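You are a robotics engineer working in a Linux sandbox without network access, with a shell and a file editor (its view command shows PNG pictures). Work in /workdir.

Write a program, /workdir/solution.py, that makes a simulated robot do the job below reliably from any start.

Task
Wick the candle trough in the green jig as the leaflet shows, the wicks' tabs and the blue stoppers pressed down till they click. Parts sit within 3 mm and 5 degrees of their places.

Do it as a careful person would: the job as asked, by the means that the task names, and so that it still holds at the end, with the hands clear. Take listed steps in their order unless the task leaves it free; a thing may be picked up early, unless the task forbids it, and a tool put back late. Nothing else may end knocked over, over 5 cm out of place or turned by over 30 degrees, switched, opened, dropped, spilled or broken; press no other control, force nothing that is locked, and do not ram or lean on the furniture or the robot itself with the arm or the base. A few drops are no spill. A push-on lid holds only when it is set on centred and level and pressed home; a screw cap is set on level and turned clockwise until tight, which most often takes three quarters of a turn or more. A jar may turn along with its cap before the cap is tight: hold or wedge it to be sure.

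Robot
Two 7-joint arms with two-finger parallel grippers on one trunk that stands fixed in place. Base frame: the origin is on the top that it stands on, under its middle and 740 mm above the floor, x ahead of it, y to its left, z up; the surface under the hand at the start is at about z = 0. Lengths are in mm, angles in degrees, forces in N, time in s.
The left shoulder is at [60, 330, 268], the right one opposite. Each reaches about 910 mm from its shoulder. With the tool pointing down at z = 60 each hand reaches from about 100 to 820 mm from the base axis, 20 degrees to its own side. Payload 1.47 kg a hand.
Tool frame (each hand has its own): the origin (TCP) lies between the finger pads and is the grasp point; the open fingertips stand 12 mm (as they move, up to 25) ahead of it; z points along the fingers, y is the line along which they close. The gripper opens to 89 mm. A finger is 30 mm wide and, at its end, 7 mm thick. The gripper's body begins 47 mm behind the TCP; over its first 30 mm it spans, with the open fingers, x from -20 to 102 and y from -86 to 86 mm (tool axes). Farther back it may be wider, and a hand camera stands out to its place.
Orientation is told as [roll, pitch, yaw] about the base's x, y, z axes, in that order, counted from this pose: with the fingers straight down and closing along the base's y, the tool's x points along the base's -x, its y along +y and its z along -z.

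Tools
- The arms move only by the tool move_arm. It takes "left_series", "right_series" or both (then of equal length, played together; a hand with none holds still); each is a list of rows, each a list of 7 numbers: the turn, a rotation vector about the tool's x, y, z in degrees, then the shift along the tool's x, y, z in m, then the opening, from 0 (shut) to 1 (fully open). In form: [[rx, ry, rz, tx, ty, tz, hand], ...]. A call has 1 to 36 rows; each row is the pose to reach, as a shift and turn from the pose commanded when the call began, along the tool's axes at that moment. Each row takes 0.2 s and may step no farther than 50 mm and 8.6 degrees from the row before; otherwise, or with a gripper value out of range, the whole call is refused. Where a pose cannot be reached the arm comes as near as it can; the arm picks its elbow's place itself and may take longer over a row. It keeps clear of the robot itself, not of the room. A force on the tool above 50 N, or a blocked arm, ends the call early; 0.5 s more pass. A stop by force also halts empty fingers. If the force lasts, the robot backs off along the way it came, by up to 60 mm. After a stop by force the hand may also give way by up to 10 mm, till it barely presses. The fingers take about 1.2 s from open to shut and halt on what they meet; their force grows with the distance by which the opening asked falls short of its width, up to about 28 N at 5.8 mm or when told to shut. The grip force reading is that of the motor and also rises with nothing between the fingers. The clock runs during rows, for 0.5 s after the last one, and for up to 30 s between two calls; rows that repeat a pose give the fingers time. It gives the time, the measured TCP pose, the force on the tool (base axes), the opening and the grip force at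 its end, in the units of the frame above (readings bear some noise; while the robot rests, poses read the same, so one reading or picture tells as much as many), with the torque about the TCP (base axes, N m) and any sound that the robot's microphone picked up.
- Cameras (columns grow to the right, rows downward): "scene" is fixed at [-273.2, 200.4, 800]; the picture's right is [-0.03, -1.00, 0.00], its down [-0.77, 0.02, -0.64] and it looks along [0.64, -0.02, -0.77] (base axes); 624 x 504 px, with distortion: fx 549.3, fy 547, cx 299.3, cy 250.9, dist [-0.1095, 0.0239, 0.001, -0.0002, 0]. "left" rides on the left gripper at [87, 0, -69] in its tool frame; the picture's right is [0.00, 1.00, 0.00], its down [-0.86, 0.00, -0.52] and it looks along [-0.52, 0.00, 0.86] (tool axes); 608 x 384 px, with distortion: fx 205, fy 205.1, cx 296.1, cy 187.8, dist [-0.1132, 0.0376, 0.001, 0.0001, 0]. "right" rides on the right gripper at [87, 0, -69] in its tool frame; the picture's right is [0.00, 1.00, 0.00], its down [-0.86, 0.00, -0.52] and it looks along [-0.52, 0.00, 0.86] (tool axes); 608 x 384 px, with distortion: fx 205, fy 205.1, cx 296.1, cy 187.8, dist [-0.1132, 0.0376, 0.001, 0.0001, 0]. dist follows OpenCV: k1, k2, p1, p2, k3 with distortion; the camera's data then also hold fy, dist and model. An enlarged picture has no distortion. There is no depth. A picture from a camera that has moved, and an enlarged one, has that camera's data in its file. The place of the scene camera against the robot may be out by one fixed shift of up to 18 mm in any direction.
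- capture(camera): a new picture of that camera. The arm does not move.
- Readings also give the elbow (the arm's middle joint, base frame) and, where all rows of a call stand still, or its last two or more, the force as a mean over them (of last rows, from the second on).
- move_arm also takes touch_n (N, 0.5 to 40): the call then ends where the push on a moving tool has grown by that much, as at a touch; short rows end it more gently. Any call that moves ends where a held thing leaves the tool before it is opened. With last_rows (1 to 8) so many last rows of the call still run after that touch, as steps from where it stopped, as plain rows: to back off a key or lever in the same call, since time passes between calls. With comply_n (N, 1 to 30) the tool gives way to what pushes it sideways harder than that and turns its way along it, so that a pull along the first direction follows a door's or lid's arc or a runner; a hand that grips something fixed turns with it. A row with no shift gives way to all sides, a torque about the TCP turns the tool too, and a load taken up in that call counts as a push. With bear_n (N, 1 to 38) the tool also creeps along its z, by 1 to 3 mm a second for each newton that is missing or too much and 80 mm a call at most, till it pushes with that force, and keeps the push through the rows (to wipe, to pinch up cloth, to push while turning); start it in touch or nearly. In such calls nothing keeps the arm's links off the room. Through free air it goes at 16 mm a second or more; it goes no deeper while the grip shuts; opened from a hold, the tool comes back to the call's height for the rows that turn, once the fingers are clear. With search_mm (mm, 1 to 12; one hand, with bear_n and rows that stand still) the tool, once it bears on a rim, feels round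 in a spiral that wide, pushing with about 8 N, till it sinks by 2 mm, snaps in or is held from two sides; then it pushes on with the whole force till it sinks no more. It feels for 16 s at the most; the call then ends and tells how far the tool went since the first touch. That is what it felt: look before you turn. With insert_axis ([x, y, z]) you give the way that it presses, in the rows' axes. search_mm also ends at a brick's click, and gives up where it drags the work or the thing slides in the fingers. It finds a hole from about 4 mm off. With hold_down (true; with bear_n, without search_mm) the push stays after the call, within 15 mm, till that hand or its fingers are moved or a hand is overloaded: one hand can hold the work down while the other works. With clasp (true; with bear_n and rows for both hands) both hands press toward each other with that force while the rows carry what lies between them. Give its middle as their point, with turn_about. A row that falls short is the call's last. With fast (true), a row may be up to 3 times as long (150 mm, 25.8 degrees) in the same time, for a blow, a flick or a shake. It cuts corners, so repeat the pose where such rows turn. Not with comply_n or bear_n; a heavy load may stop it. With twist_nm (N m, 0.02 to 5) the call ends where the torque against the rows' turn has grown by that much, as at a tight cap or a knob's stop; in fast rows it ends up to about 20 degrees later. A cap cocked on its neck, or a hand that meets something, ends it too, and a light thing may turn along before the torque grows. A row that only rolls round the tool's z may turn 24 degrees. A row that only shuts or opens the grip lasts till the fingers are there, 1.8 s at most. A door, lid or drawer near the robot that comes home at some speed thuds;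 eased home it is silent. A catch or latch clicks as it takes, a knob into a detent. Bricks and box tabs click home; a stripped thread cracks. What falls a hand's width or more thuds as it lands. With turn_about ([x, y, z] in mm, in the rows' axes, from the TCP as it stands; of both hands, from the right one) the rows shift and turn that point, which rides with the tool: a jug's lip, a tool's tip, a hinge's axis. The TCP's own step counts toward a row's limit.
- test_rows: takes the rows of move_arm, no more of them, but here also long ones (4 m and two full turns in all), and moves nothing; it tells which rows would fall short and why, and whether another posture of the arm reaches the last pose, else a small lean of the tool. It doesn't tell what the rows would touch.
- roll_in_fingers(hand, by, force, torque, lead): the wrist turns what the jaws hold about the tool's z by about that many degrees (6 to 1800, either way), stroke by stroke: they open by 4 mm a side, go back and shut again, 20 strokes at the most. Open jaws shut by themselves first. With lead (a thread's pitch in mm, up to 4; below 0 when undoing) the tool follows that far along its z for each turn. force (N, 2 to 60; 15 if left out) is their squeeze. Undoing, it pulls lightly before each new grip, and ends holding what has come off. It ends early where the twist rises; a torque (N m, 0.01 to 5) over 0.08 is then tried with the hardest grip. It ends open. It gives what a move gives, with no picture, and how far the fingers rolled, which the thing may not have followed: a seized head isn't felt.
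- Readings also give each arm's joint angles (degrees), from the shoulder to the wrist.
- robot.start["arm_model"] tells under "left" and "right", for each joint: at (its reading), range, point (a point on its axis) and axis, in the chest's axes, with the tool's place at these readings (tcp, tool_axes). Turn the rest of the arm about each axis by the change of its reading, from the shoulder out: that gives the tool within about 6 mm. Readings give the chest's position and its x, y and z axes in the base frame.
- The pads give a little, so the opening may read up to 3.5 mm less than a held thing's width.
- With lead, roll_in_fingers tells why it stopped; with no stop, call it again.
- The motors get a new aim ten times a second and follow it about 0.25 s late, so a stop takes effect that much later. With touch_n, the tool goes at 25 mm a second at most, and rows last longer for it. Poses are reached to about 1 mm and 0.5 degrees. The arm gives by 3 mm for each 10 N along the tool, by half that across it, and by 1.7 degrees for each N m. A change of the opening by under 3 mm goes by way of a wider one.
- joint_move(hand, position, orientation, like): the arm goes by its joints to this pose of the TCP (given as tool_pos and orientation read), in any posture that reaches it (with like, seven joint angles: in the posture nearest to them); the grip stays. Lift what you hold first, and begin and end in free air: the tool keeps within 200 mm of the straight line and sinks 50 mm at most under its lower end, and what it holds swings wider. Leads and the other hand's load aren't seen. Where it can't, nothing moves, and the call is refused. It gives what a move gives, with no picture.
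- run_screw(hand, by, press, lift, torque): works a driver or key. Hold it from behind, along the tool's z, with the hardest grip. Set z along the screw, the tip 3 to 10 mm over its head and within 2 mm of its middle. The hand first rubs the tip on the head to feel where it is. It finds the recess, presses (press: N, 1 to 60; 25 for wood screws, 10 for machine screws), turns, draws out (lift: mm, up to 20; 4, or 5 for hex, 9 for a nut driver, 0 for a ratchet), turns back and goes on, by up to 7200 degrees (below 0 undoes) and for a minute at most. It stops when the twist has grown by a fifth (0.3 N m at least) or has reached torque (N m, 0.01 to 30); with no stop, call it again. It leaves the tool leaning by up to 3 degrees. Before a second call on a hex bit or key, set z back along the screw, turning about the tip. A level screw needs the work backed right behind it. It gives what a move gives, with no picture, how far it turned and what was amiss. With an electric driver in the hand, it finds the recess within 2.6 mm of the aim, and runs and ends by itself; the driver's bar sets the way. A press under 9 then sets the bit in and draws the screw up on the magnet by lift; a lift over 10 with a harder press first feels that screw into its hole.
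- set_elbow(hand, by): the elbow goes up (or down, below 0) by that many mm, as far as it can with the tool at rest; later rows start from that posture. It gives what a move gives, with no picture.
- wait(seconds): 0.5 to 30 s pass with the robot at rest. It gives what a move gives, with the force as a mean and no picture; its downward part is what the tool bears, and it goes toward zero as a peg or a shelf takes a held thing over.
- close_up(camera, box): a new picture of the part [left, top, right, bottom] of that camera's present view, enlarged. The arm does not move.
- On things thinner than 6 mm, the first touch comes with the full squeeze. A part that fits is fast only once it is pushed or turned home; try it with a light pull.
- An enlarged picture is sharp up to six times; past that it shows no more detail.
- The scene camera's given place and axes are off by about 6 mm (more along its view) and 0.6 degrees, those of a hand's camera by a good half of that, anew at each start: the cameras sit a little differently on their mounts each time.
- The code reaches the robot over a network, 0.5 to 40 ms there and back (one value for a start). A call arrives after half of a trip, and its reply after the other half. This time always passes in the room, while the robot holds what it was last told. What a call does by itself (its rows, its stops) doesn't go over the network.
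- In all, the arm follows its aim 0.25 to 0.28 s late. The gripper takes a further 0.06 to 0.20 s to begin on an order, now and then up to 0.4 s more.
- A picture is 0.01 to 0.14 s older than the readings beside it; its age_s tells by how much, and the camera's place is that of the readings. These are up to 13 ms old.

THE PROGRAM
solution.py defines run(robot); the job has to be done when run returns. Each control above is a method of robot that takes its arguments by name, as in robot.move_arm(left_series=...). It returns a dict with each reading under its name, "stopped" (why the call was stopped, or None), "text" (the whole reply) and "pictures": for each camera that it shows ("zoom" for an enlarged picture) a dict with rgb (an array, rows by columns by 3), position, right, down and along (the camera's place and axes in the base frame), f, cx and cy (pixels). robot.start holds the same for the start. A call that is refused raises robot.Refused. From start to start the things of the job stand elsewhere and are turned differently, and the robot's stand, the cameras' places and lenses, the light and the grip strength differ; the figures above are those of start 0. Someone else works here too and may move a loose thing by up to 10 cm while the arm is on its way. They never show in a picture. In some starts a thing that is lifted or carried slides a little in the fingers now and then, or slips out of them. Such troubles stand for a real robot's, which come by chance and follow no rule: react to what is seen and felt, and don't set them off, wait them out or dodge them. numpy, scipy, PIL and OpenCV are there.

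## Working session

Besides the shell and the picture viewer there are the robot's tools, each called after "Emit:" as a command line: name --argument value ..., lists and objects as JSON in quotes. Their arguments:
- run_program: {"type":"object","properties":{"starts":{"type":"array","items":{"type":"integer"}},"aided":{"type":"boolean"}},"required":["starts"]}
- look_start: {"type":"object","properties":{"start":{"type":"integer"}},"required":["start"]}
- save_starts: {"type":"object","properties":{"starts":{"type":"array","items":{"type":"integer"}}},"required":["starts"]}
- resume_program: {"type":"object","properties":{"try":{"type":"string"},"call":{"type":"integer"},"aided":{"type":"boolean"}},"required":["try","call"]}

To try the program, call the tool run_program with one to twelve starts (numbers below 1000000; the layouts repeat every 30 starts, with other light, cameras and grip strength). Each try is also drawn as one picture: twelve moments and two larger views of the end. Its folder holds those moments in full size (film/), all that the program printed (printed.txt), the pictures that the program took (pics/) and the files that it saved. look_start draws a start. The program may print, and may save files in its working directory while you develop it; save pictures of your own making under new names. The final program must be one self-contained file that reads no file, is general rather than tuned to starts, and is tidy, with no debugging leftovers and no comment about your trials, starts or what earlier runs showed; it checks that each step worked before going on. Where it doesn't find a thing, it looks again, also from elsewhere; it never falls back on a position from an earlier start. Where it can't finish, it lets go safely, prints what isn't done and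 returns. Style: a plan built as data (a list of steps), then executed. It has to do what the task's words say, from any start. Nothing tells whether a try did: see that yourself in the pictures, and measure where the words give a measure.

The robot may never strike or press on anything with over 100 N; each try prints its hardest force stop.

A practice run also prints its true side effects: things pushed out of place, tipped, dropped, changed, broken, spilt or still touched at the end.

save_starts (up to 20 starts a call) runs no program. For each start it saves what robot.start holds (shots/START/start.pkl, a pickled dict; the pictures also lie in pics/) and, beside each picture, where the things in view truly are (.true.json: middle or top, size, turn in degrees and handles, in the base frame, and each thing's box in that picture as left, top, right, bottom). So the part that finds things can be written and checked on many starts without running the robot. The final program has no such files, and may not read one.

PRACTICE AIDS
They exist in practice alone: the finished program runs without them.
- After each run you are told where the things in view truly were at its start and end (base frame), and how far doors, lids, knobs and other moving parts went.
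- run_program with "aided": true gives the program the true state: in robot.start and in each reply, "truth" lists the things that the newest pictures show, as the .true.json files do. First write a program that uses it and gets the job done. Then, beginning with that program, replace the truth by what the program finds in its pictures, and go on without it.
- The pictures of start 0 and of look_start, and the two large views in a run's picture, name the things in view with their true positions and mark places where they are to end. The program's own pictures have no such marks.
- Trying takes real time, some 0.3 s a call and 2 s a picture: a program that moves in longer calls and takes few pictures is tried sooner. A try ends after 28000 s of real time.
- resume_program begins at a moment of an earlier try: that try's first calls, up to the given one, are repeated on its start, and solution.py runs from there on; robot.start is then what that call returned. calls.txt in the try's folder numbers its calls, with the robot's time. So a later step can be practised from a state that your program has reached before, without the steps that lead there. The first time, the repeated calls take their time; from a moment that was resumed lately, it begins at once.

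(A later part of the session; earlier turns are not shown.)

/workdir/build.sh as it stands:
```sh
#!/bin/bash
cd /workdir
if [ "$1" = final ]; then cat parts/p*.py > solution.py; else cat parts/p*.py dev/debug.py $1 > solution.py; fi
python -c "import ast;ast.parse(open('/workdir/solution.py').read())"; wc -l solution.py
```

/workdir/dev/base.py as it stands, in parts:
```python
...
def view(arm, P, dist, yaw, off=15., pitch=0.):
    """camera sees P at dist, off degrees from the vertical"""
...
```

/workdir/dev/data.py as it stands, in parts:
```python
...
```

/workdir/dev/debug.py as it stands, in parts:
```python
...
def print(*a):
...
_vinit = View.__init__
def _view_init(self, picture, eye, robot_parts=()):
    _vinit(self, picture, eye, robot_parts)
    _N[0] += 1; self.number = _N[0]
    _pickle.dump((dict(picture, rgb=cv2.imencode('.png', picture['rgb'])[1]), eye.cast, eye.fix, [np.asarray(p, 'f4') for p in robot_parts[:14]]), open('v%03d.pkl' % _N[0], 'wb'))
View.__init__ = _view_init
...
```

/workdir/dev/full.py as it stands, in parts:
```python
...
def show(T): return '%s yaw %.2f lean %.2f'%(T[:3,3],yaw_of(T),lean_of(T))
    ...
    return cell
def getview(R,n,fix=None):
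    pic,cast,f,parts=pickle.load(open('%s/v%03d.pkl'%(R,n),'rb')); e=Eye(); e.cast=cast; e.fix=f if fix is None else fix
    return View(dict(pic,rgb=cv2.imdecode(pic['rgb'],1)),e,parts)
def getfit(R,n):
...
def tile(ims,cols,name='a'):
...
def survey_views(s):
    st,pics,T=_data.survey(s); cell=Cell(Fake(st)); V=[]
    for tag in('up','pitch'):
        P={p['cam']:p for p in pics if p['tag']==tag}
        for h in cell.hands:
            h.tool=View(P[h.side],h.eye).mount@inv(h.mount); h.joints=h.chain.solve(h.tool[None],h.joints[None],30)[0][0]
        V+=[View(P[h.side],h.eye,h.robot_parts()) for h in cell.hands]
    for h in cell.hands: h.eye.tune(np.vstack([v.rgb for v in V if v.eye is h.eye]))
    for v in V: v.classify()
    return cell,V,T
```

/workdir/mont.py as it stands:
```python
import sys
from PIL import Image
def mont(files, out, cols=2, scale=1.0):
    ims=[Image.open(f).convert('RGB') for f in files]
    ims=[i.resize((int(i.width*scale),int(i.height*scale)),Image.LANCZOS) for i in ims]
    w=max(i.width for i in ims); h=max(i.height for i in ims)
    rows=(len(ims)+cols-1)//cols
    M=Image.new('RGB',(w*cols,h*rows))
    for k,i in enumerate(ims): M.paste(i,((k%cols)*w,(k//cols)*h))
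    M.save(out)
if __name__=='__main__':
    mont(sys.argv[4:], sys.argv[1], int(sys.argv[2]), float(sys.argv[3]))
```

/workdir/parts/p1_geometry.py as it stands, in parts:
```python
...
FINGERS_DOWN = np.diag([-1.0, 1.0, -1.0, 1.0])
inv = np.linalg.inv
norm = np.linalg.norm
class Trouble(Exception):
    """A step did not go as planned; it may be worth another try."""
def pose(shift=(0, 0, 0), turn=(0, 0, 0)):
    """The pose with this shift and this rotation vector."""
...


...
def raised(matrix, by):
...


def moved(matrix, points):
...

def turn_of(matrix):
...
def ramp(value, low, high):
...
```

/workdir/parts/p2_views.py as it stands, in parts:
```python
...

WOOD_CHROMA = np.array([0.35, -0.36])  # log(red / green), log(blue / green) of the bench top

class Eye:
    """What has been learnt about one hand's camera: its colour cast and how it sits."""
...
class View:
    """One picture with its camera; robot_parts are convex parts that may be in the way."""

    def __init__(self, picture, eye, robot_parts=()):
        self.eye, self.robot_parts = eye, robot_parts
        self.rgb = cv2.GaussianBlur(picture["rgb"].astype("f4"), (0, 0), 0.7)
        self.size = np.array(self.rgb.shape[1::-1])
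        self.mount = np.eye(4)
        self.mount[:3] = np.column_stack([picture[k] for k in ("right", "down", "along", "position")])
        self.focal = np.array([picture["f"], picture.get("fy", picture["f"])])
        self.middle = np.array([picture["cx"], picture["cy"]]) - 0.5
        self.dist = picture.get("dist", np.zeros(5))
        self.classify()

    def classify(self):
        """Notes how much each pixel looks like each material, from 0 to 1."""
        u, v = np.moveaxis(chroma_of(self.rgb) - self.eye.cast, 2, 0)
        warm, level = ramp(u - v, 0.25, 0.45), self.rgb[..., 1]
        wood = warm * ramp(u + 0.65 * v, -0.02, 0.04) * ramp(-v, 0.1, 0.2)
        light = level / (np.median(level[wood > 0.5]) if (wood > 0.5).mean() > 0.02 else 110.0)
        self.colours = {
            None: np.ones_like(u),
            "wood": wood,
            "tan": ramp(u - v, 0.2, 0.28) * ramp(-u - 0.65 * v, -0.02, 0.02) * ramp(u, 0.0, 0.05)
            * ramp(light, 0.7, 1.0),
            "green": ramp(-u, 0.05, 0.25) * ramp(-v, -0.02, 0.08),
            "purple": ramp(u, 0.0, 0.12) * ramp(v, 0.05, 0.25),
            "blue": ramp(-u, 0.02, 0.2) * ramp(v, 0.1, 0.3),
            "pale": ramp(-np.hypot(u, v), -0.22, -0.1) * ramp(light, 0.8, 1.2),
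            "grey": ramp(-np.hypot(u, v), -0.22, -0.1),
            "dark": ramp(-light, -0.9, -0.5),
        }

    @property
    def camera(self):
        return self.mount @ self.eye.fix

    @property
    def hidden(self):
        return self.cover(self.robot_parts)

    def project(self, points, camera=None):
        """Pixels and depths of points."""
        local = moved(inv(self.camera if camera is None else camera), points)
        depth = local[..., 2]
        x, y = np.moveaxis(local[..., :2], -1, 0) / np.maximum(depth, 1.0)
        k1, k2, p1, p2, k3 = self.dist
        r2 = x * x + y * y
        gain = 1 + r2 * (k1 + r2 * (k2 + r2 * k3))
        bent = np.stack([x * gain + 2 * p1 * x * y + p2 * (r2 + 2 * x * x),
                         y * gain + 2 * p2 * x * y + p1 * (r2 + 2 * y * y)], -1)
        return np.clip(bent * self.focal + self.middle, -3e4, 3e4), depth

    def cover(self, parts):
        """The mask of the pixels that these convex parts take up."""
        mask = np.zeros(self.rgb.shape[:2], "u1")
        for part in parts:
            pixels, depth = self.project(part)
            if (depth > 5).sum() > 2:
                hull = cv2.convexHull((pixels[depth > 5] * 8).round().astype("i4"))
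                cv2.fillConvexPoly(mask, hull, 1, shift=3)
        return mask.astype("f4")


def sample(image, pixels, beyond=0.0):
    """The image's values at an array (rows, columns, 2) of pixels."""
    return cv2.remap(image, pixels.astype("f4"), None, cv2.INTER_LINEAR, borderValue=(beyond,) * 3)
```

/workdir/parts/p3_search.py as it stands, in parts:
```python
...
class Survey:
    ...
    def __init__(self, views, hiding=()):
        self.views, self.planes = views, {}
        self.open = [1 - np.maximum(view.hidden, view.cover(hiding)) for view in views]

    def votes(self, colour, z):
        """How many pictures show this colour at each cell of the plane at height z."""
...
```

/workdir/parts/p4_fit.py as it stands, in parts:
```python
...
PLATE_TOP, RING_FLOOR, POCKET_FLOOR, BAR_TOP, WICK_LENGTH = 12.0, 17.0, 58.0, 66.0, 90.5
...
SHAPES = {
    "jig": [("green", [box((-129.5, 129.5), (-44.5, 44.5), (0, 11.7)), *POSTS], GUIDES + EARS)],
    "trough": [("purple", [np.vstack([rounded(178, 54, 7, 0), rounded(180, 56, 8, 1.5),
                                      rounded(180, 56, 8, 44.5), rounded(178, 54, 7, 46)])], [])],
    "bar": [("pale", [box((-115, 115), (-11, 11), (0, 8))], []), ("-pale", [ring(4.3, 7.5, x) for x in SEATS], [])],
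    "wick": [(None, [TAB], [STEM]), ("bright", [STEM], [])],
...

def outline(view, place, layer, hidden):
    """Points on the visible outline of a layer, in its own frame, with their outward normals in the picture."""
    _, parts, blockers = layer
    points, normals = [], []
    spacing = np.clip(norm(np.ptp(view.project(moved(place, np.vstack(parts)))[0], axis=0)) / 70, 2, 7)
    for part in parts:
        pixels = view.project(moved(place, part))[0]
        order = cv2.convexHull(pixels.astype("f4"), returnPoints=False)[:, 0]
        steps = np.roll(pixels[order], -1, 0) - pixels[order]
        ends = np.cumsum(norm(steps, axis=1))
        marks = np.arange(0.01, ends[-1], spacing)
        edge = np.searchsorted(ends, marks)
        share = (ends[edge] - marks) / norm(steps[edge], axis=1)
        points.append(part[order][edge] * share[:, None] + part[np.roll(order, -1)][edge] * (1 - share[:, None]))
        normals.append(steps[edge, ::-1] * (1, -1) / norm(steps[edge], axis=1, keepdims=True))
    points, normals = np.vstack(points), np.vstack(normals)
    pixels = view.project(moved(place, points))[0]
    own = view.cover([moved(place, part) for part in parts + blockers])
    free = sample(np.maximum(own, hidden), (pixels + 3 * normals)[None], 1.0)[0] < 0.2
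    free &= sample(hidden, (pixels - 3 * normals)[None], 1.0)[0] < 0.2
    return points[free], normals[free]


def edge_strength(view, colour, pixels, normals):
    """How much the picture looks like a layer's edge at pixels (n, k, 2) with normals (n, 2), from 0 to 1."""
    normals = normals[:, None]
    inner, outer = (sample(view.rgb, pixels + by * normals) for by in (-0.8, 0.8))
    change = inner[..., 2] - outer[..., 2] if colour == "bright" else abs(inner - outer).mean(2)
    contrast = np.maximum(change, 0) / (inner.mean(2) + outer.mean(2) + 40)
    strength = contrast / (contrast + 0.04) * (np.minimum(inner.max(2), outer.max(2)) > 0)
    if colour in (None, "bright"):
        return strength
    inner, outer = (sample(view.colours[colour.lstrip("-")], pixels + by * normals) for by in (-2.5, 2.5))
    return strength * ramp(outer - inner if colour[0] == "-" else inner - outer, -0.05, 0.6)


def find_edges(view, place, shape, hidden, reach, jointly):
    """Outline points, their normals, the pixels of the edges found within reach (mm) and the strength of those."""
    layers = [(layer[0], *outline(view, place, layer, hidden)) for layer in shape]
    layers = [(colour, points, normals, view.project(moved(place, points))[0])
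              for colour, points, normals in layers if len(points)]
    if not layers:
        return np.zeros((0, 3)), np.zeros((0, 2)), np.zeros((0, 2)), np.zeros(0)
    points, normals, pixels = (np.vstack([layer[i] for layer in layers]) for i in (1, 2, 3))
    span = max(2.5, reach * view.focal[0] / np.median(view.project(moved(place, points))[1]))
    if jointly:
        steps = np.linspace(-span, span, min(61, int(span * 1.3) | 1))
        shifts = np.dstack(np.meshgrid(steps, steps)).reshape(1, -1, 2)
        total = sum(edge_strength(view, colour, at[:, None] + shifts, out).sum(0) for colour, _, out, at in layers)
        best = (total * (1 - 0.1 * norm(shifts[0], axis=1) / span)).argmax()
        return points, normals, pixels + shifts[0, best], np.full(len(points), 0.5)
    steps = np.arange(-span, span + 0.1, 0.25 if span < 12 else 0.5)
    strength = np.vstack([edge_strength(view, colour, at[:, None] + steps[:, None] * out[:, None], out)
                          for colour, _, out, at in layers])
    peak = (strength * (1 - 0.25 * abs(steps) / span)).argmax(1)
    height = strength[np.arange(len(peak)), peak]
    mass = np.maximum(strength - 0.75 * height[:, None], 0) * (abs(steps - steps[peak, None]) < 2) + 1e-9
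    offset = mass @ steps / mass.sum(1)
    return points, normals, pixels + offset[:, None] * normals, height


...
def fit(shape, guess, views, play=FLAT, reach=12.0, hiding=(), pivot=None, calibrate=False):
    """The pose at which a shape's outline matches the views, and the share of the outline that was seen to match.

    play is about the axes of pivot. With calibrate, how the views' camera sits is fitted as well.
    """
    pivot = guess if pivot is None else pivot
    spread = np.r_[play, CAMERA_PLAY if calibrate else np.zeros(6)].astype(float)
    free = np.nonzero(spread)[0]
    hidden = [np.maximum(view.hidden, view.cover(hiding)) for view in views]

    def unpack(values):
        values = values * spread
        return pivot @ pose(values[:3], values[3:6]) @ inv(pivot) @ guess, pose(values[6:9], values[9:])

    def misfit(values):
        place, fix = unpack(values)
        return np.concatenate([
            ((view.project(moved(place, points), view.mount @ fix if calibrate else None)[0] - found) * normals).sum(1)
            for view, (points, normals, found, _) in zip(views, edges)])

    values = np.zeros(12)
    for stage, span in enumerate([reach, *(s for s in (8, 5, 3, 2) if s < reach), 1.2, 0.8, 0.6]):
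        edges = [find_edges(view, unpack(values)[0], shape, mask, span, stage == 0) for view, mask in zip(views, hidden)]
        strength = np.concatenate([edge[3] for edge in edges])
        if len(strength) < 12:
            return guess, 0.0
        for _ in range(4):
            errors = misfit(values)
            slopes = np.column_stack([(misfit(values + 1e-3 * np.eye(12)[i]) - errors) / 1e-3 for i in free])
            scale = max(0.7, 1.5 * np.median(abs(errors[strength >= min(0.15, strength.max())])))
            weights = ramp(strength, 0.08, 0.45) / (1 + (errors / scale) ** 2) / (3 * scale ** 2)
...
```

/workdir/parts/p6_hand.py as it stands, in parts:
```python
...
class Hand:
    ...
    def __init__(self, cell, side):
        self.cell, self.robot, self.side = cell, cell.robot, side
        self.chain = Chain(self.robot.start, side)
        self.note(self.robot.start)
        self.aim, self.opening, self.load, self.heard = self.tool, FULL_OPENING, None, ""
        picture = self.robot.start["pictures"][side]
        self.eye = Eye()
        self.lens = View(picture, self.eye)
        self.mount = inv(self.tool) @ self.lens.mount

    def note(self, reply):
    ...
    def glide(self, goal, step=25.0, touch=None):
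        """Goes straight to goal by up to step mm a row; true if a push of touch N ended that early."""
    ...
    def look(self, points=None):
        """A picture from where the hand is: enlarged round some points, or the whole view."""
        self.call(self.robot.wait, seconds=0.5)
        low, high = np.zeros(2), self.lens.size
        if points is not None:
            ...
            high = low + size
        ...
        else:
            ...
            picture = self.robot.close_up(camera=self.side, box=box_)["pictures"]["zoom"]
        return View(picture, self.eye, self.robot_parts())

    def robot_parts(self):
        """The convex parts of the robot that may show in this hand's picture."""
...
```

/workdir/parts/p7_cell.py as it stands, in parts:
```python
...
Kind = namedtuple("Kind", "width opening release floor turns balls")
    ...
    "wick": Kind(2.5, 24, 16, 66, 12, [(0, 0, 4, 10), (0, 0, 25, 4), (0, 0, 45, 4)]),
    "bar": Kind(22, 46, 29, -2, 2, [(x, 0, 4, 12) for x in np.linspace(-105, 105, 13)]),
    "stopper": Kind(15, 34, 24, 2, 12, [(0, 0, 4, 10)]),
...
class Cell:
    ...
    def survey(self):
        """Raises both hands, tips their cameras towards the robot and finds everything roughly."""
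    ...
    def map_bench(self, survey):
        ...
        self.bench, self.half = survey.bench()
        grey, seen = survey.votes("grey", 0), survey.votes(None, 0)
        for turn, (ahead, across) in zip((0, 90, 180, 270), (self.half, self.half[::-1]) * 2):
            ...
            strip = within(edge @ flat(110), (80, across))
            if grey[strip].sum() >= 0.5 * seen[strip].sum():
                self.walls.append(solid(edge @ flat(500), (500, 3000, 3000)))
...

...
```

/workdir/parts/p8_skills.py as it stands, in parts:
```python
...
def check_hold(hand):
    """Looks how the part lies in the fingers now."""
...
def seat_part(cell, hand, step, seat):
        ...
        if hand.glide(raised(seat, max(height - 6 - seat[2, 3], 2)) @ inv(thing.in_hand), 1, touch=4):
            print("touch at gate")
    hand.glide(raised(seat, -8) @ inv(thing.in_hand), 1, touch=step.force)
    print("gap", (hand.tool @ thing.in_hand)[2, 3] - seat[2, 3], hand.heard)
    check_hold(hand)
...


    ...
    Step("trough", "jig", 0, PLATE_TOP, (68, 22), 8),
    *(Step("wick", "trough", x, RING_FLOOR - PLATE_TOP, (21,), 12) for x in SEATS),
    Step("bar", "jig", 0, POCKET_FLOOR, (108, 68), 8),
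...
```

View /workdir/v/a.png

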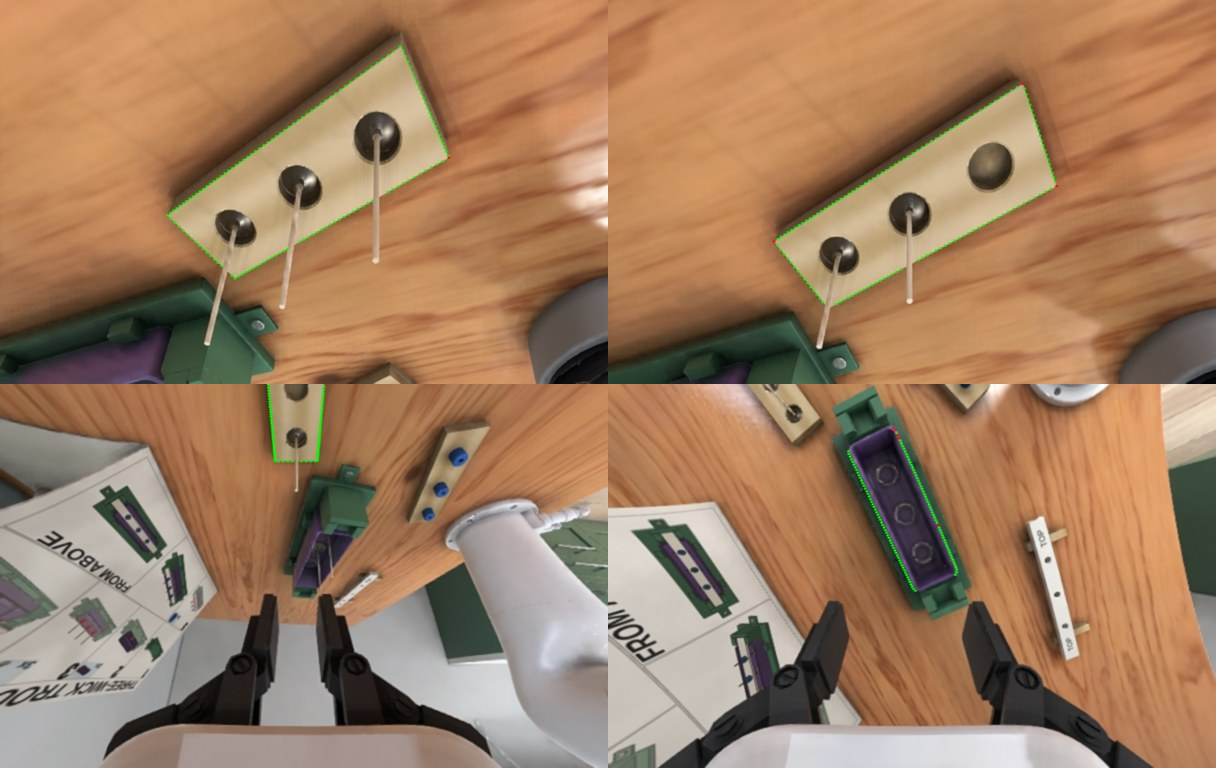

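```bash
cd /workdir && python - <<'E'
def sub(f,a,b):
    s=open(f).read(); assert s.count(a)==1,(f,a,s.count(a)); open(f,'w').write(s.replace(a,b))
f='parts/p2_views.py'
sub(f,'''            "grey": ramp(-np.hypot(u, v), -0.22, -0.1),
''','''            "wall": ramp(-np.hypot(u, v), -0.22, -0.1) * ramp(v - u, -0.12, -0.06),
''')
sub(f,'''    @property
    def hidden(self):
        return self.cover(self.robot_parts)

''','')
s=open(f).read(); i=s.index('    def cover('); j=s.index('def sample(')
s=s[:i]+'''    def cover(self, parts):
        """For each pixel, how near the nearest of these convex parts comes that takes it up; FAR if none does."""
        nearest = np.full(self.rgb.shape[:2], FAR, "f4")
        ranges = [norm(part - self.camera[:3, 3], axis=1).min() for part in parts]
        for index in np.argsort(ranges)[::-1]:
            pixels, depth = self.project(parts[index])
            if (depth > 5).sum() > 2:
                hull = cv2.convexHull((pixels[depth > 5] * 8).round().astype("i4"))
                cv2.fillConvexPoly(nearest, hull, float(ranges[index]), shift=3)
        return nearest

    def sight(self, hiding):
        """How far each pixel sees, past the robot and these other parts."""
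        return self.cover([*self.robot_parts, *hiding])


'''+s[j:]
s=s.replace('WOOD_CHROMA = np','FAR = 3000.0\nWOOD_CHROMA = np')
open(f,'w').write(s)
sub('parts/p3_search.py','[1 - np.maximum(view.hidden, view.cover(hiding)) for view in views]','[view.sight(hiding) == FAR for view in views]')
f='parts/p4_fit.py'
s=open(f).read(); i=s.index('def outline('); j=s.index('def edge_strength(')
s=s[:i]+'''def outline(view, place, layer, sight):
    """Points on the visible outline of a layer, in its own frame, with their outward normals in the picture."""
    _, parts, blockers = layer
    points, ahead = [], []
    for part in parts:
        local = moved(inv(view.camera) @ place, part)
        rays = (local[:, :2] / np.maximum(local[:, 2:], 5)).astype("f4")
        corners = part[cv2.convexHull(rays, returnPoints=False)[:, 0]]
        steps = np.roll(corners, -1, 0) - corners
        lengths = norm(steps, axis=1)
        marks = np.linspace(0, lengths.sum(), 602)[1:-1]
        edge = np.searchsorted(np.cumsum(lengths), marks)
        tangents = steps[edge] / lengths[edge, None]
        points.append(corners[edge] + (marks - np.cumsum(lengths)[edge] + lengths[edge])[:, None] * tangents)
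        ahead.append(points[-1] + lengths.sum() / 601 * tangents)
    points = np.vstack(points)
    pixels, depth = view.project(moved(place, points))
    steps = view.project(moved(place, np.vstack(ahead)))[0] - pixels
    lengths = norm(steps, axis=1) + 1e-9
    normals = steps[:, ::-1] * (1, -1) / lengths[:, None]
    ranges = norm(moved(place, points) - view.camera[:3, 3], axis=1)
    free = sample(view.cover([moved(place, part) for part in parts + blockers]), (pixels + 3 * normals)[None])[0] > 0.8 * FAR
    for side in (-3, 3):
        free &= (sample(sight, (pixels + side * normals)[None])[0] > ranges) & (depth > 5)
    run = np.cumsum(lengths * free)
    keep = np.diff(run // np.clip(run[-1] / 200, 2, 7), prepend=0) > 0
    return points[keep], normals[keep]


'''+s[j:]
s=s.replace('def find_edges(view, place, shape, hidden, reach, jointly)','def find_edges(view, place, shape, sight, reach, jointly)').replace('*outline(view, place, layer, hidden)','*outline(view, place, layer, sight)')
s=s.replace('hidden = [np.maximum(view.hidden, view.cover(hiding)) for view in views]','sights = [view.sight(hiding) for view in views]').replace('shape, mask, span, stage == 0) for view, mask in zip(views, hidden)]','shape, sight, span, stage == 0) for view, sight in zip(views, sights)]')
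open(f,'w').write(s)
f='parts/p7_cell.py'
sub(f,'grey, seen = survey.votes("grey", 0)','wall, seen = survey.votes("wall", 0)')
sub(f,'if grey[strip].sum() >= 0.5 * seen','if wall[strip].sum() >= 0.6 * seen')
sub(f,'Kind(22, 46, 29, -2, 2,','Kind(22, 46, 30, 1.5, 2,')
sub('dev/debug.py','np.maximum(view.hidden, view.cover(hiding))','view.sight(hiding)')
E
cat >> dev/full.py <<'E'
def draw(view, shape, place, hiding=()):
    im = np.ascontiguousarray(np.clip(view.rgb, 0, 255).astype('u1')[:, :, ::-1])
    pts, nrm, found, st = find_edges(view, place, shape, view.sight(hiding), 0.6, False)
    if len(pts):
        px = view.project(moved(place, pts))[0]; e = abs(((px - found) * nrm).sum(1))
        for a, s, x in zip(px, st, e): cv2.circle(im, tuple((a * 16).astype(int).tolist()), 10, (0, 255, 0) if s > .2 and x < 1.5 else (0, 0, 255), -1, 16, 4)
    return im
def refit(R,n,**kw):
    d=getfit(R,n); shape=kw.pop('shape',SHAPES[d['name']] if len(d['shape'])==len(SHAPES.get(d['name'],[])) else d['shape'])
    a=dict(play=d['play'],reach=d['reach'],hiding=d['hiding'],pivot=d['pivot']); a.update(kw); t0=time.time()
    P,q=fit(shape,d['guess'],d['V'],**a); ref=inv(d['pivot']@FINGERS_DOWN) if d['pivot'] is not None and d['pivot'][2,2]<0 else np.eye(4)
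    print(n,d['name'],'q%.2f'%q,show(ref@P),'d',(ref@P-ref@d['guess'])[:3,3],'%.1fs'%(time.time()-t0))
    return draw(d['V'][0],shape,P,a['hiding'])
E
cat > /tmp/a.py <<'E'
exec(open('/workdir/dev/full.py').read())
R='runs/012_start5'
ims={n:refit(R,n) for n in (2,3,4,5,6,8,9,11,12,13,17,18,23,24,27,31,32)}
tile([cv2.resize(ims[n],None,fx=.75,fy=.75) for n in (4,8,11,24,31,32)],3)
E
python /tmp/a.py
```

```text
2 trough q0.91 [605.36 388.01   0.  ] yaw 29.49 lean 0.00 d [1.36 0.01 0.  ] 0.2s
3 trough q0.69 [-13.13  -0.42 -45.06] yaw -179.92 lean 15.20 d [-0.63 -0.37 -0.26] 0.2s
4 trough q0.75 [-13.44  -1.21 -44.84] yaw 179.94 lean 15.20 d [2.04 0.32 2.51] 0.3s
5 trough q0.74 [-13.3   -1.38 -45.12] yaw 179.77 lean 15.22 d [ 0.11 -0.21 -0.06] 0.3s
6 trough q0.71 [-13.32  -1.26 -44.99] yaw 179.71 lean 15.28 d [-0.09  0.28  0.29] 0.3s
8 trough q0.93 [327.75 203.13  12.  ] yaw 44.95 lean 0.00 d [ 0.92 -0.21  0.  ] 0.2s
9 wick holder q0.99 [229.26 -12.39   0.  ] yaw 56.31 lean 0.00 d [ 1.26 -0.39  0.  ] 0.4s
11 wick q0.82 [-44.61   0.77 -84.04] yaw -63.07 lean 29.60 d [ 0.34  0.5  -1.1 ] 0.3s
12 wick q0.72 [-44.61  -0.13 -83.62] yaw -63.19 lean 29.23 d [-0.24 -1.    1.39] 0.3s
13 wick q0.94 [-44.61  -0.34 -83.52] yaw -62.68 lean 27.35 d [-0.31 -0.09  1.61] 0.3s
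17 wick q0.76 [-24.3    1.01 -90.56] yaw -61.08 lean 14.59 d [ 0.58  1.05 -1.05] 0.3s
18 wick q0.84 [-24.84  -0.71 -90.  ] yaw -60.88 lean 13.80 d [-1.   -1.82  1.95] 0.3s
23 wick q0.98 [-46.35   0.99 -82.13] yaw 0.11 lean 29.15 d [-1.14  0.82  0.78] 0.3s
24 wick q0.74 [-44.95   0.42 -84.19] yaw 0.05 lean 28.52 d [ 2.82  0.42 -3.62] 0.3s
27 trough q0.89 [326.94 203.15  12.  ] yaw 44.95 lean 0.00 d [-0.84 -0.09  0.  ] 0.2s
31 bar q1.00 [353.91 448.52  12.  ] yaw 43.64 lean 0.00 d [1.91 0.52 0.  ] 0.1s
32 bar q0.75 [-12.39  -0.43 -24.37] yaw 179.91 lean 29.79 d [-0.49 -0.44 -0.07] 0.1s
```

View /workdir/v/a.png

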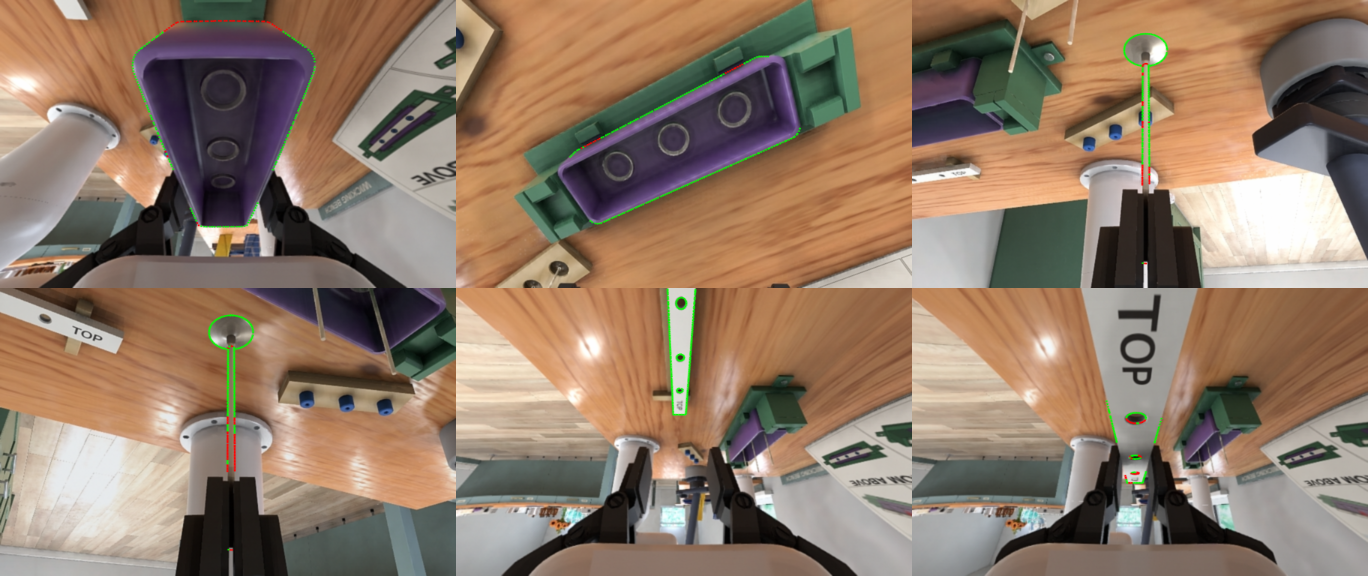

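```bash
cd /workdir && python - <<'E'
def sub(f,a,b):
    s=open(f).read(); assert s.count(a)==1,(f,a,s.count(a)); open(f,'w').write(s.replace(a,b))
sub('parts/p2_views.py','r2 = x * x + y * y\n','r2 = np.minimum(x * x + y * y, 3.5)\n')
sub('parts/p4_fit.py','''    free = sample(view.cover([moved(place, part) for part in parts + blockers]), (pixels + 3 * normals)[None])[0] > 0.8 * FAR
    for side in (-3, 3):
        free &= (sample(sight, (pixels + side * normals)[None])[0] > ranges) & (depth > 5)
''','''    free = depth > 5
    for side in (-3, 3):
        free &= sample(sight, (pixels + side * normals)[None])[0] > ranges
    if len(parts + blockers) > 1:
        own = view.cover([moved(place, part) for part in parts + blockers])
        free &= sample(own, (pixels + 3 * normals)[None])[0] > 0.8 * FAR
''')
E
cat > /tmp/a.py <<'E'
exec(open('/workdir/dev/full.py').read())
R='runs/012_start5'
for n in (3,4,5,6,7,11,12,13,17,18,19,23,24,32):
    d=getfit(R,n); v=d['V'][0]; M=inv(d['pivot'])@v.mount
    print(n,M[:3,3],turn_of(M), v.focal)
ims=[]
for n in (11,12,17,18):
    d=getfit(R,n); im=np.clip(d['V'][0].rgb,0,255).astype('u1')[:,:,::-1]; v=d['V'][0]
    pts=v.project(moved(d['pivot'],[(0,0,z) for z in range(20,100,5)]))[0]
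    im=np.ascontiguousarray(im)
    for p in pts: cv2.circle(im,tuple((p*16).astype(int).tolist()),16,(0,255,0),-1,16,4)
    ims.append(im[:,200:400])
tile([cv2.resize(i,None,fx=1.6,fy=1.6) for i in ims],4)
E
python /tmp/a.py
```

```text
3 [ 85.75  -0.5  -69.77] [-24.36 -24.35  87.61] [205.  205.1]
4 [ 86.23  -0.79 -69.62] [-24.3  -24.43  87.63] [205.  205.1]
5 [ 86.07  -0.74 -69.37] [-24.35 -24.4   87.67] [205.  205.1]
6 [ 85.98  -0.66 -69.48] [-24.42 -24.42  87.68] [205.  205.1]
7 [ 86.03  -0.56 -69.28] [-24.35 -24.41  87.62] [205.  205.1]
11 [ 86.09   0.63 -69.22] [-24.35 -24.5   87.61] [462.4 462.4]
12 [ 85.68  -0.18 -69.04] [-24.29 -24.47  87.63] [468.6 468.6]
13 [ 85.76  -0.35 -69.2 ] [-24.3  -24.45  87.62] [468.2 468.2]
17 [ 86.11   0.94 -69.3 ] [-24.3  -24.46  87.64] [496.1 496.1]
18 [ 86.63  -1.01 -69.85] [-24.41 -24.37  87.65] [510. 510.]
19 [ 86.48  -0.83 -69.9 ] [-24.39 -24.39  87.66] [496.1 496.1]
23 [ 87.05   0.7  -69.67] [-24.44 -24.5   87.64] [486.6 486.6]
24 [ 85.73   0.21 -69.41] [-24.32 -24.4   87.61] [474.6 474.6]
32 [ 86.18  -0.47 -69.17] [-24.31 -24.46  87.62] [205.  205.1]
```

View /workdir/v/a.png

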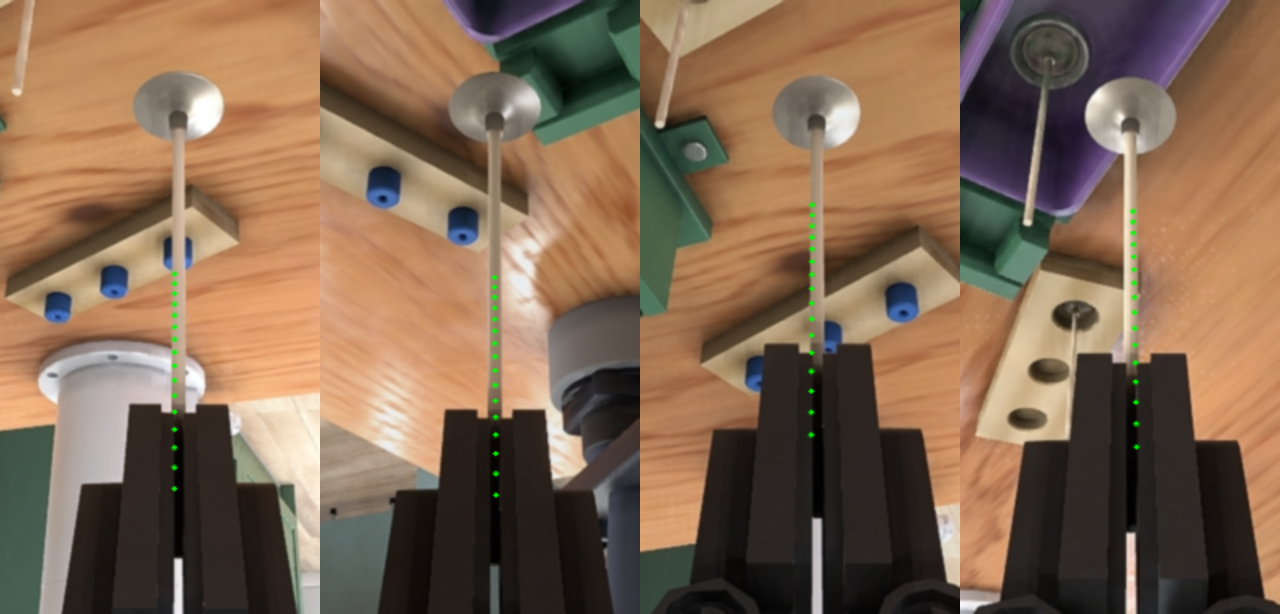

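```bash
cd /workdir && python - <<'E'
def sub(f,a,b):
    s=open(f).read(); assert s.count(a)==1,(f,a,s.count(a)); open(f,'w').write(s.replace(a,b))
f='parts/p2_views.py'
sub(f,'''    """One picture with its camera; robot_parts are convex parts that may be in the way."""

    def __init__(self, picture, eye, robot_parts=()):
        self.eye, self.robot_parts = eye, robot_parts
''','''    """One picture; mount is where its camera is said to be, robot_parts are convex parts that may be in the way."""

    def __init__(self, picture, eye, mount, robot_parts=()):
        self.eye, self.mount, self.robot_parts = eye, mount, robot_parts
''')
sub(f,'''        self.mount = np.eye(4)
        self.mount[:3] = np.column_stack([picture[k] for k in ("right", "down", "along", "position")])
''','')
f='parts/p6_hand.py'
sub(f,'''        self.eye = Eye()
        self.lens = View(picture, self.eye)
        self.mount = inv(self.tool) @ self.lens.mount
''','''        camera = pose(picture["position"])
        camera[:3, :3] = Rotation.from_matrix(np.transpose([picture[k] for k in ("right", "down", "along")])).as_matrix()
        self.eye, self.mount = Eye(), inv(self.tool) @ camera
        self.lens = View(picture, self.eye, camera)
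''')
sub(f,'View(picture, self.eye, self.robot_parts())','View(picture, self.eye, self.tool @ self.mount, self.robot_parts())')
f='dev/debug.py'
sub(f,'''def _view_init(self, picture, eye, robot_parts=()):
    _vinit(self, picture, eye, robot_parts)''','''def _view_init(self, picture, eye, mount, robot_parts=()):
    _vinit(self, picture, eye, mount, robot_parts)''')
sub(f,"dict(picture, rgb=","dict(picture, mount=mount, rgb=")
sub(f,"robot_parts[:14]","robot_parts")
f='dev/full.py'
sub(f,"cv2.imdecode(pic['rgb'],1)),e,parts)","cv2.imdecode(pic['rgb'],1)),e,pic['mount'] if 'mount' in pic else cam_of(pic),parts)")
sub(f,"def getview","""def cam_of(p):
    M=np.eye(4); M[:3]=np.column_stack([p[k] for k in('right','down','along','position')]); return M
def getview""")
sub(f,"View(P[h.side],h.eye).mount","cam_of(P[h.side])")
sub(f,"View(P[h.side],h.eye,h.robot_parts())","View(P[h.side],h.eye,cam_of(P[h.side]),h.robot_parts())")
f='parts/p8_skills.py'
sub(f,'''RING_FLOOR - PLATE_TOP, (21,), 12)''','''RING_FLOOR - PLATE_TOP, (60,), 12)''')
sub(f,'''    hand.glide(raised(seat, -8) @ inv(thing.in_hand), 1, touch=step.force)
''','''    hand.glide(raised(seat, 6) @ inv(thing.in_hand), touch=4) if thing.name == "wick" else None
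    hand.glide(raised(seat, -8) @ inv(thing.in_hand), 1, touch=step.force)
''')
sub(f,'''            print("touch at gate")
''','''            print("touch at gate", height, (hand.tool @ thing.in_hand)[2, 3])
            check_hold(hand)
            raise Trouble("gate")
''')
E
./build.sh
```

```text
1173 solution.py
```

Emit:
run_program --starts '[5]' --aided true

```text
start 5: the program ran to its end; ended at 71 s after 46 calls; force stops 0; side effects: wk trough is still touched; picture: runs/013_start5/film.png
truly, at the start (base frame, mm): candle trough middle [606.0, 388.0, 23.0], turned -150.0 degrees; centring bar middle [354.0, 448.0, 16.0], turned -136.0 degrees; trough wick middle [255.0, 25.0, 51.0], turned -124.0 degrees; wick stopper middle [148.0, 216.0, 18.0], turned -112.0 degrees; trough wick middle [231.0, -12.0, 51.0], turned -124.0 degrees; wick stopper middle [130.0, 175.0, 18.0], turned -112.0 degrees; trough wick middle [206.0, -50.0, 51.0], turned -124.0 degrees; wick stopper middle [112.0, 134.0, 18.0], turned -112.0 degrees; leaflet middle [610.0, 29.0, 133.0], turned -132.0 degrees; bar rest middle [345.0, 458.0, 6.0], turned -136.0 degrees; wick holder middle [231.0, -12.0, 7.0], turned -124.0 degrees; stopper holder middle [130.0, 175.0, 7.0], turned -114.0 degrees
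truly, at the end (base frame, mm): candle trough middle [650.0, 383.0, 23.0], turned -150.0 degrees; centring bar middle [354.0, 448.0, 16.0], turned -136.0 degrees; trough wick middle [255.0, 25.0, 51.0], turned -124.0 degrees; wick stopper middle [148.0, 216.0, 18.0], turned -112.0 degrees; trough wick middle [231.0, -12.0, 51.0], turned -124.0 degrees; wick stopper middle [130.0, 175.0, 18.0], turned -112.0 degrees; trough wick middle [206.0, -50.0, 51.0], turned -124.0 degrees; wick stopper middle [112.0, 134.0, 18.0], turned -112.0 degrees; bar rest middle [345.0, 458.0, 6.0], turned -136.0 degrees; leaflet middle [610.0, 29.0, 133.0], turned -132.0 degrees
STEP trough left 0
Traceback (most recent call last):
  File "solution.py", line 1170, in run
    try: _run(_Spy(robot))
         ~~~~^^^^^^^^^^^^^
  File "solution.py", line 1112, in run
    pick(cell, hand, thing, tilt)
    ~~~~^^^^^^^^^^^^^^^^^^^^^^^^^
  File "solution.py", line 1035, in pick
    raise Trouble(f"the fingers did not close on the {thing.name}")
<run_path>.Trouble: the fingers did not close on the trough

real time 71
```

```bash
cd /workdir && R=runs/013_start5; cut -c1-200 $R/log.txt | head -42 | tail -34; python mont.py v/a.png 2 0.8 $R/f002_0.jpg $(ls $R/film/* | tail -3)
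```

```text
  36 12 joint r t28 [206.8, -330.4, 603.0] [-24   6 -50] F [0.2, 0.0, 1.0] w 88.6 q [  -6  -15   13   62  -12  156 -136] dq 2   
  37 13 joint r t30 [146.3, -394.4, 610.7] [-17   2 -97] F [-0.8, -0.3, 0.0] w 88.6 q [ -37  -23    6   64   -8  155 -122] dq 3   
  38 14 joint r t31 [72.3, -396.0, 614.2] [  -9    2 -145] F [0.1, -0.7, -0.9] w 88.6 q [ -67  -31   -2   66   -2  154 -105] dq 5   
  39 15 joint r t32 [31.1, -349.8, 614.3] [ -3   7 168] F [-0.1, 0.4, 0.0] w 88.6 q [-98 -39  -9  69   3 153 -90] dq 6   
  40 16 joint r t34 [-51.8, -557.2, 602.2] [  8   0 176] F [-0.4, -0.4, -1.1] w 88.6 q [-106  -24   -7   74    0  122 -109] dq 6   
  41 17 joint r t35 [-165.8, -721.3, 549.9] [  16  -12 -175] F [-0.6, 0.2, -0.3] w 88.6 q [-114  -10   -5   80   -1   90 -126] dq 6   
  42 18 move_ l t36 [174.5, 304.7, 478.3] [ 0 45  0] F [-0.5, -0.2, -0.2] w 88.5 n1   
  43 19 joint l t37 [249.3, 259.3, 373.0] [ 3 31  7] F [0.2, -0.5, 0.7] w 88.5 q [  47  -32  -25  119    2  117 -145] dq 0   
  44 20 joint l t39 [310.4, 231.5, 278.7] [ 3 15  8] F [0.0, -0.7, -0.2] w 88.5 q [  46  -31  -23  133   -5   90 -144] dq 0   
  45 21 joint l t40 [347.9, 205.3, 201.9] [0 0 4] F [-0.3, -0.2, 0.5] w 88.5 q [  46  -31  -21  148  -12   62 -142] dq 1   
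  47 24 joint l t42 [388.9, 231.5, 190.9] [ 0 15 24] F [0.1, 1.4, -0.3] w 88.5 q [  32  -13  -20  135    5   69 -145] dq 0   
  50 27 joint l t46 [329.8, 224.0, 201.7] [ 0  0 84] F [-0.6, 1.7, -0.2] w 88.5 q [ 31 -36  -9 152  -6  63 -70] dq 0   
  53 30 joint l t50 [262.3, 199.2, 190.5] [   0   15 -176] F [0.1, 0.8, 0.1] w 88.5 q [ 33 -62   9 170  -3  60  43] dq 1   
  56 33 joint l t52 [310.0, 196.1, 202.3] [   0    0 -156] F [0.2, -0.9, 0.3] w 88.5 q [ 21 -37   7 153   5  63  48] dq 1   
  58 36 joint l t56 [320.8, 138.3, 190.3] [  0  15 -96] F [-0.3, 0.6, -0.8] w 88.5 q [ 22 -20  21 142  -6  66 128] dq 1   
  62   fit001 jig q0.96 [327.33 202.93   0.  ] y44.8 l0.0 d [-0.67 -1.07  0.  ] CAL [-1.32  0.25  0.34] [-0.44 -0.09 -0.  ]
  63 39 move_ l t60 [320.9, 138.2, 190.4] [  0  15 -96] F [-0.6, -0.5, -0.4] w 83.5 n1   
  65 40 joint l t63 [604.0, 388.0, 158.4] [   0    0 -152] F [-0.5, 0.1, 0.0] w 83.5 q [ -6  18   0 105   0  56  22] dq 2   
  67   fit002 trough q0.96 [606.11 388.09   0.  ] y29.5 l0.0 d [2.11 0.09 0.  ] 
  68 44 move_ l t66 [605.7, 387.5, 103.2] [   0    0 -151] F [0.6, -0.4, -0.5] w 83.5 n6   
  70 45 move_ l t69 [605.8, 388.2, 43.9] [   0    0 -151] F [0.2, -0.3, -0.2] w 83.5 n7 touch 5  
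  71 46 move_ l t71 [606.0, 387.8, 44.1] [   0    0 -150] F [-1.2, -0.7, -0.5] w 3.9 n1   
  71 ## Traceback (most recent call last):
  File "solution.py", line 1170, in run
    try: _run(_Spy(robot))
         ~~~~^^^^^^^^^^^^^
  File "solution.py", line 1112, in run
    pick(cell, hand, thing, tilt)
    ~~~~^^^^^^^^^^^^^^^^^^^^^^^^^
  File "solution.py", line 1035, in pick
    raise Trouble(f"the fingers did not close on the {thing.name}")
<run_path>.Trouble: the fingers did not close on the trough

  71 ## real time 71
```

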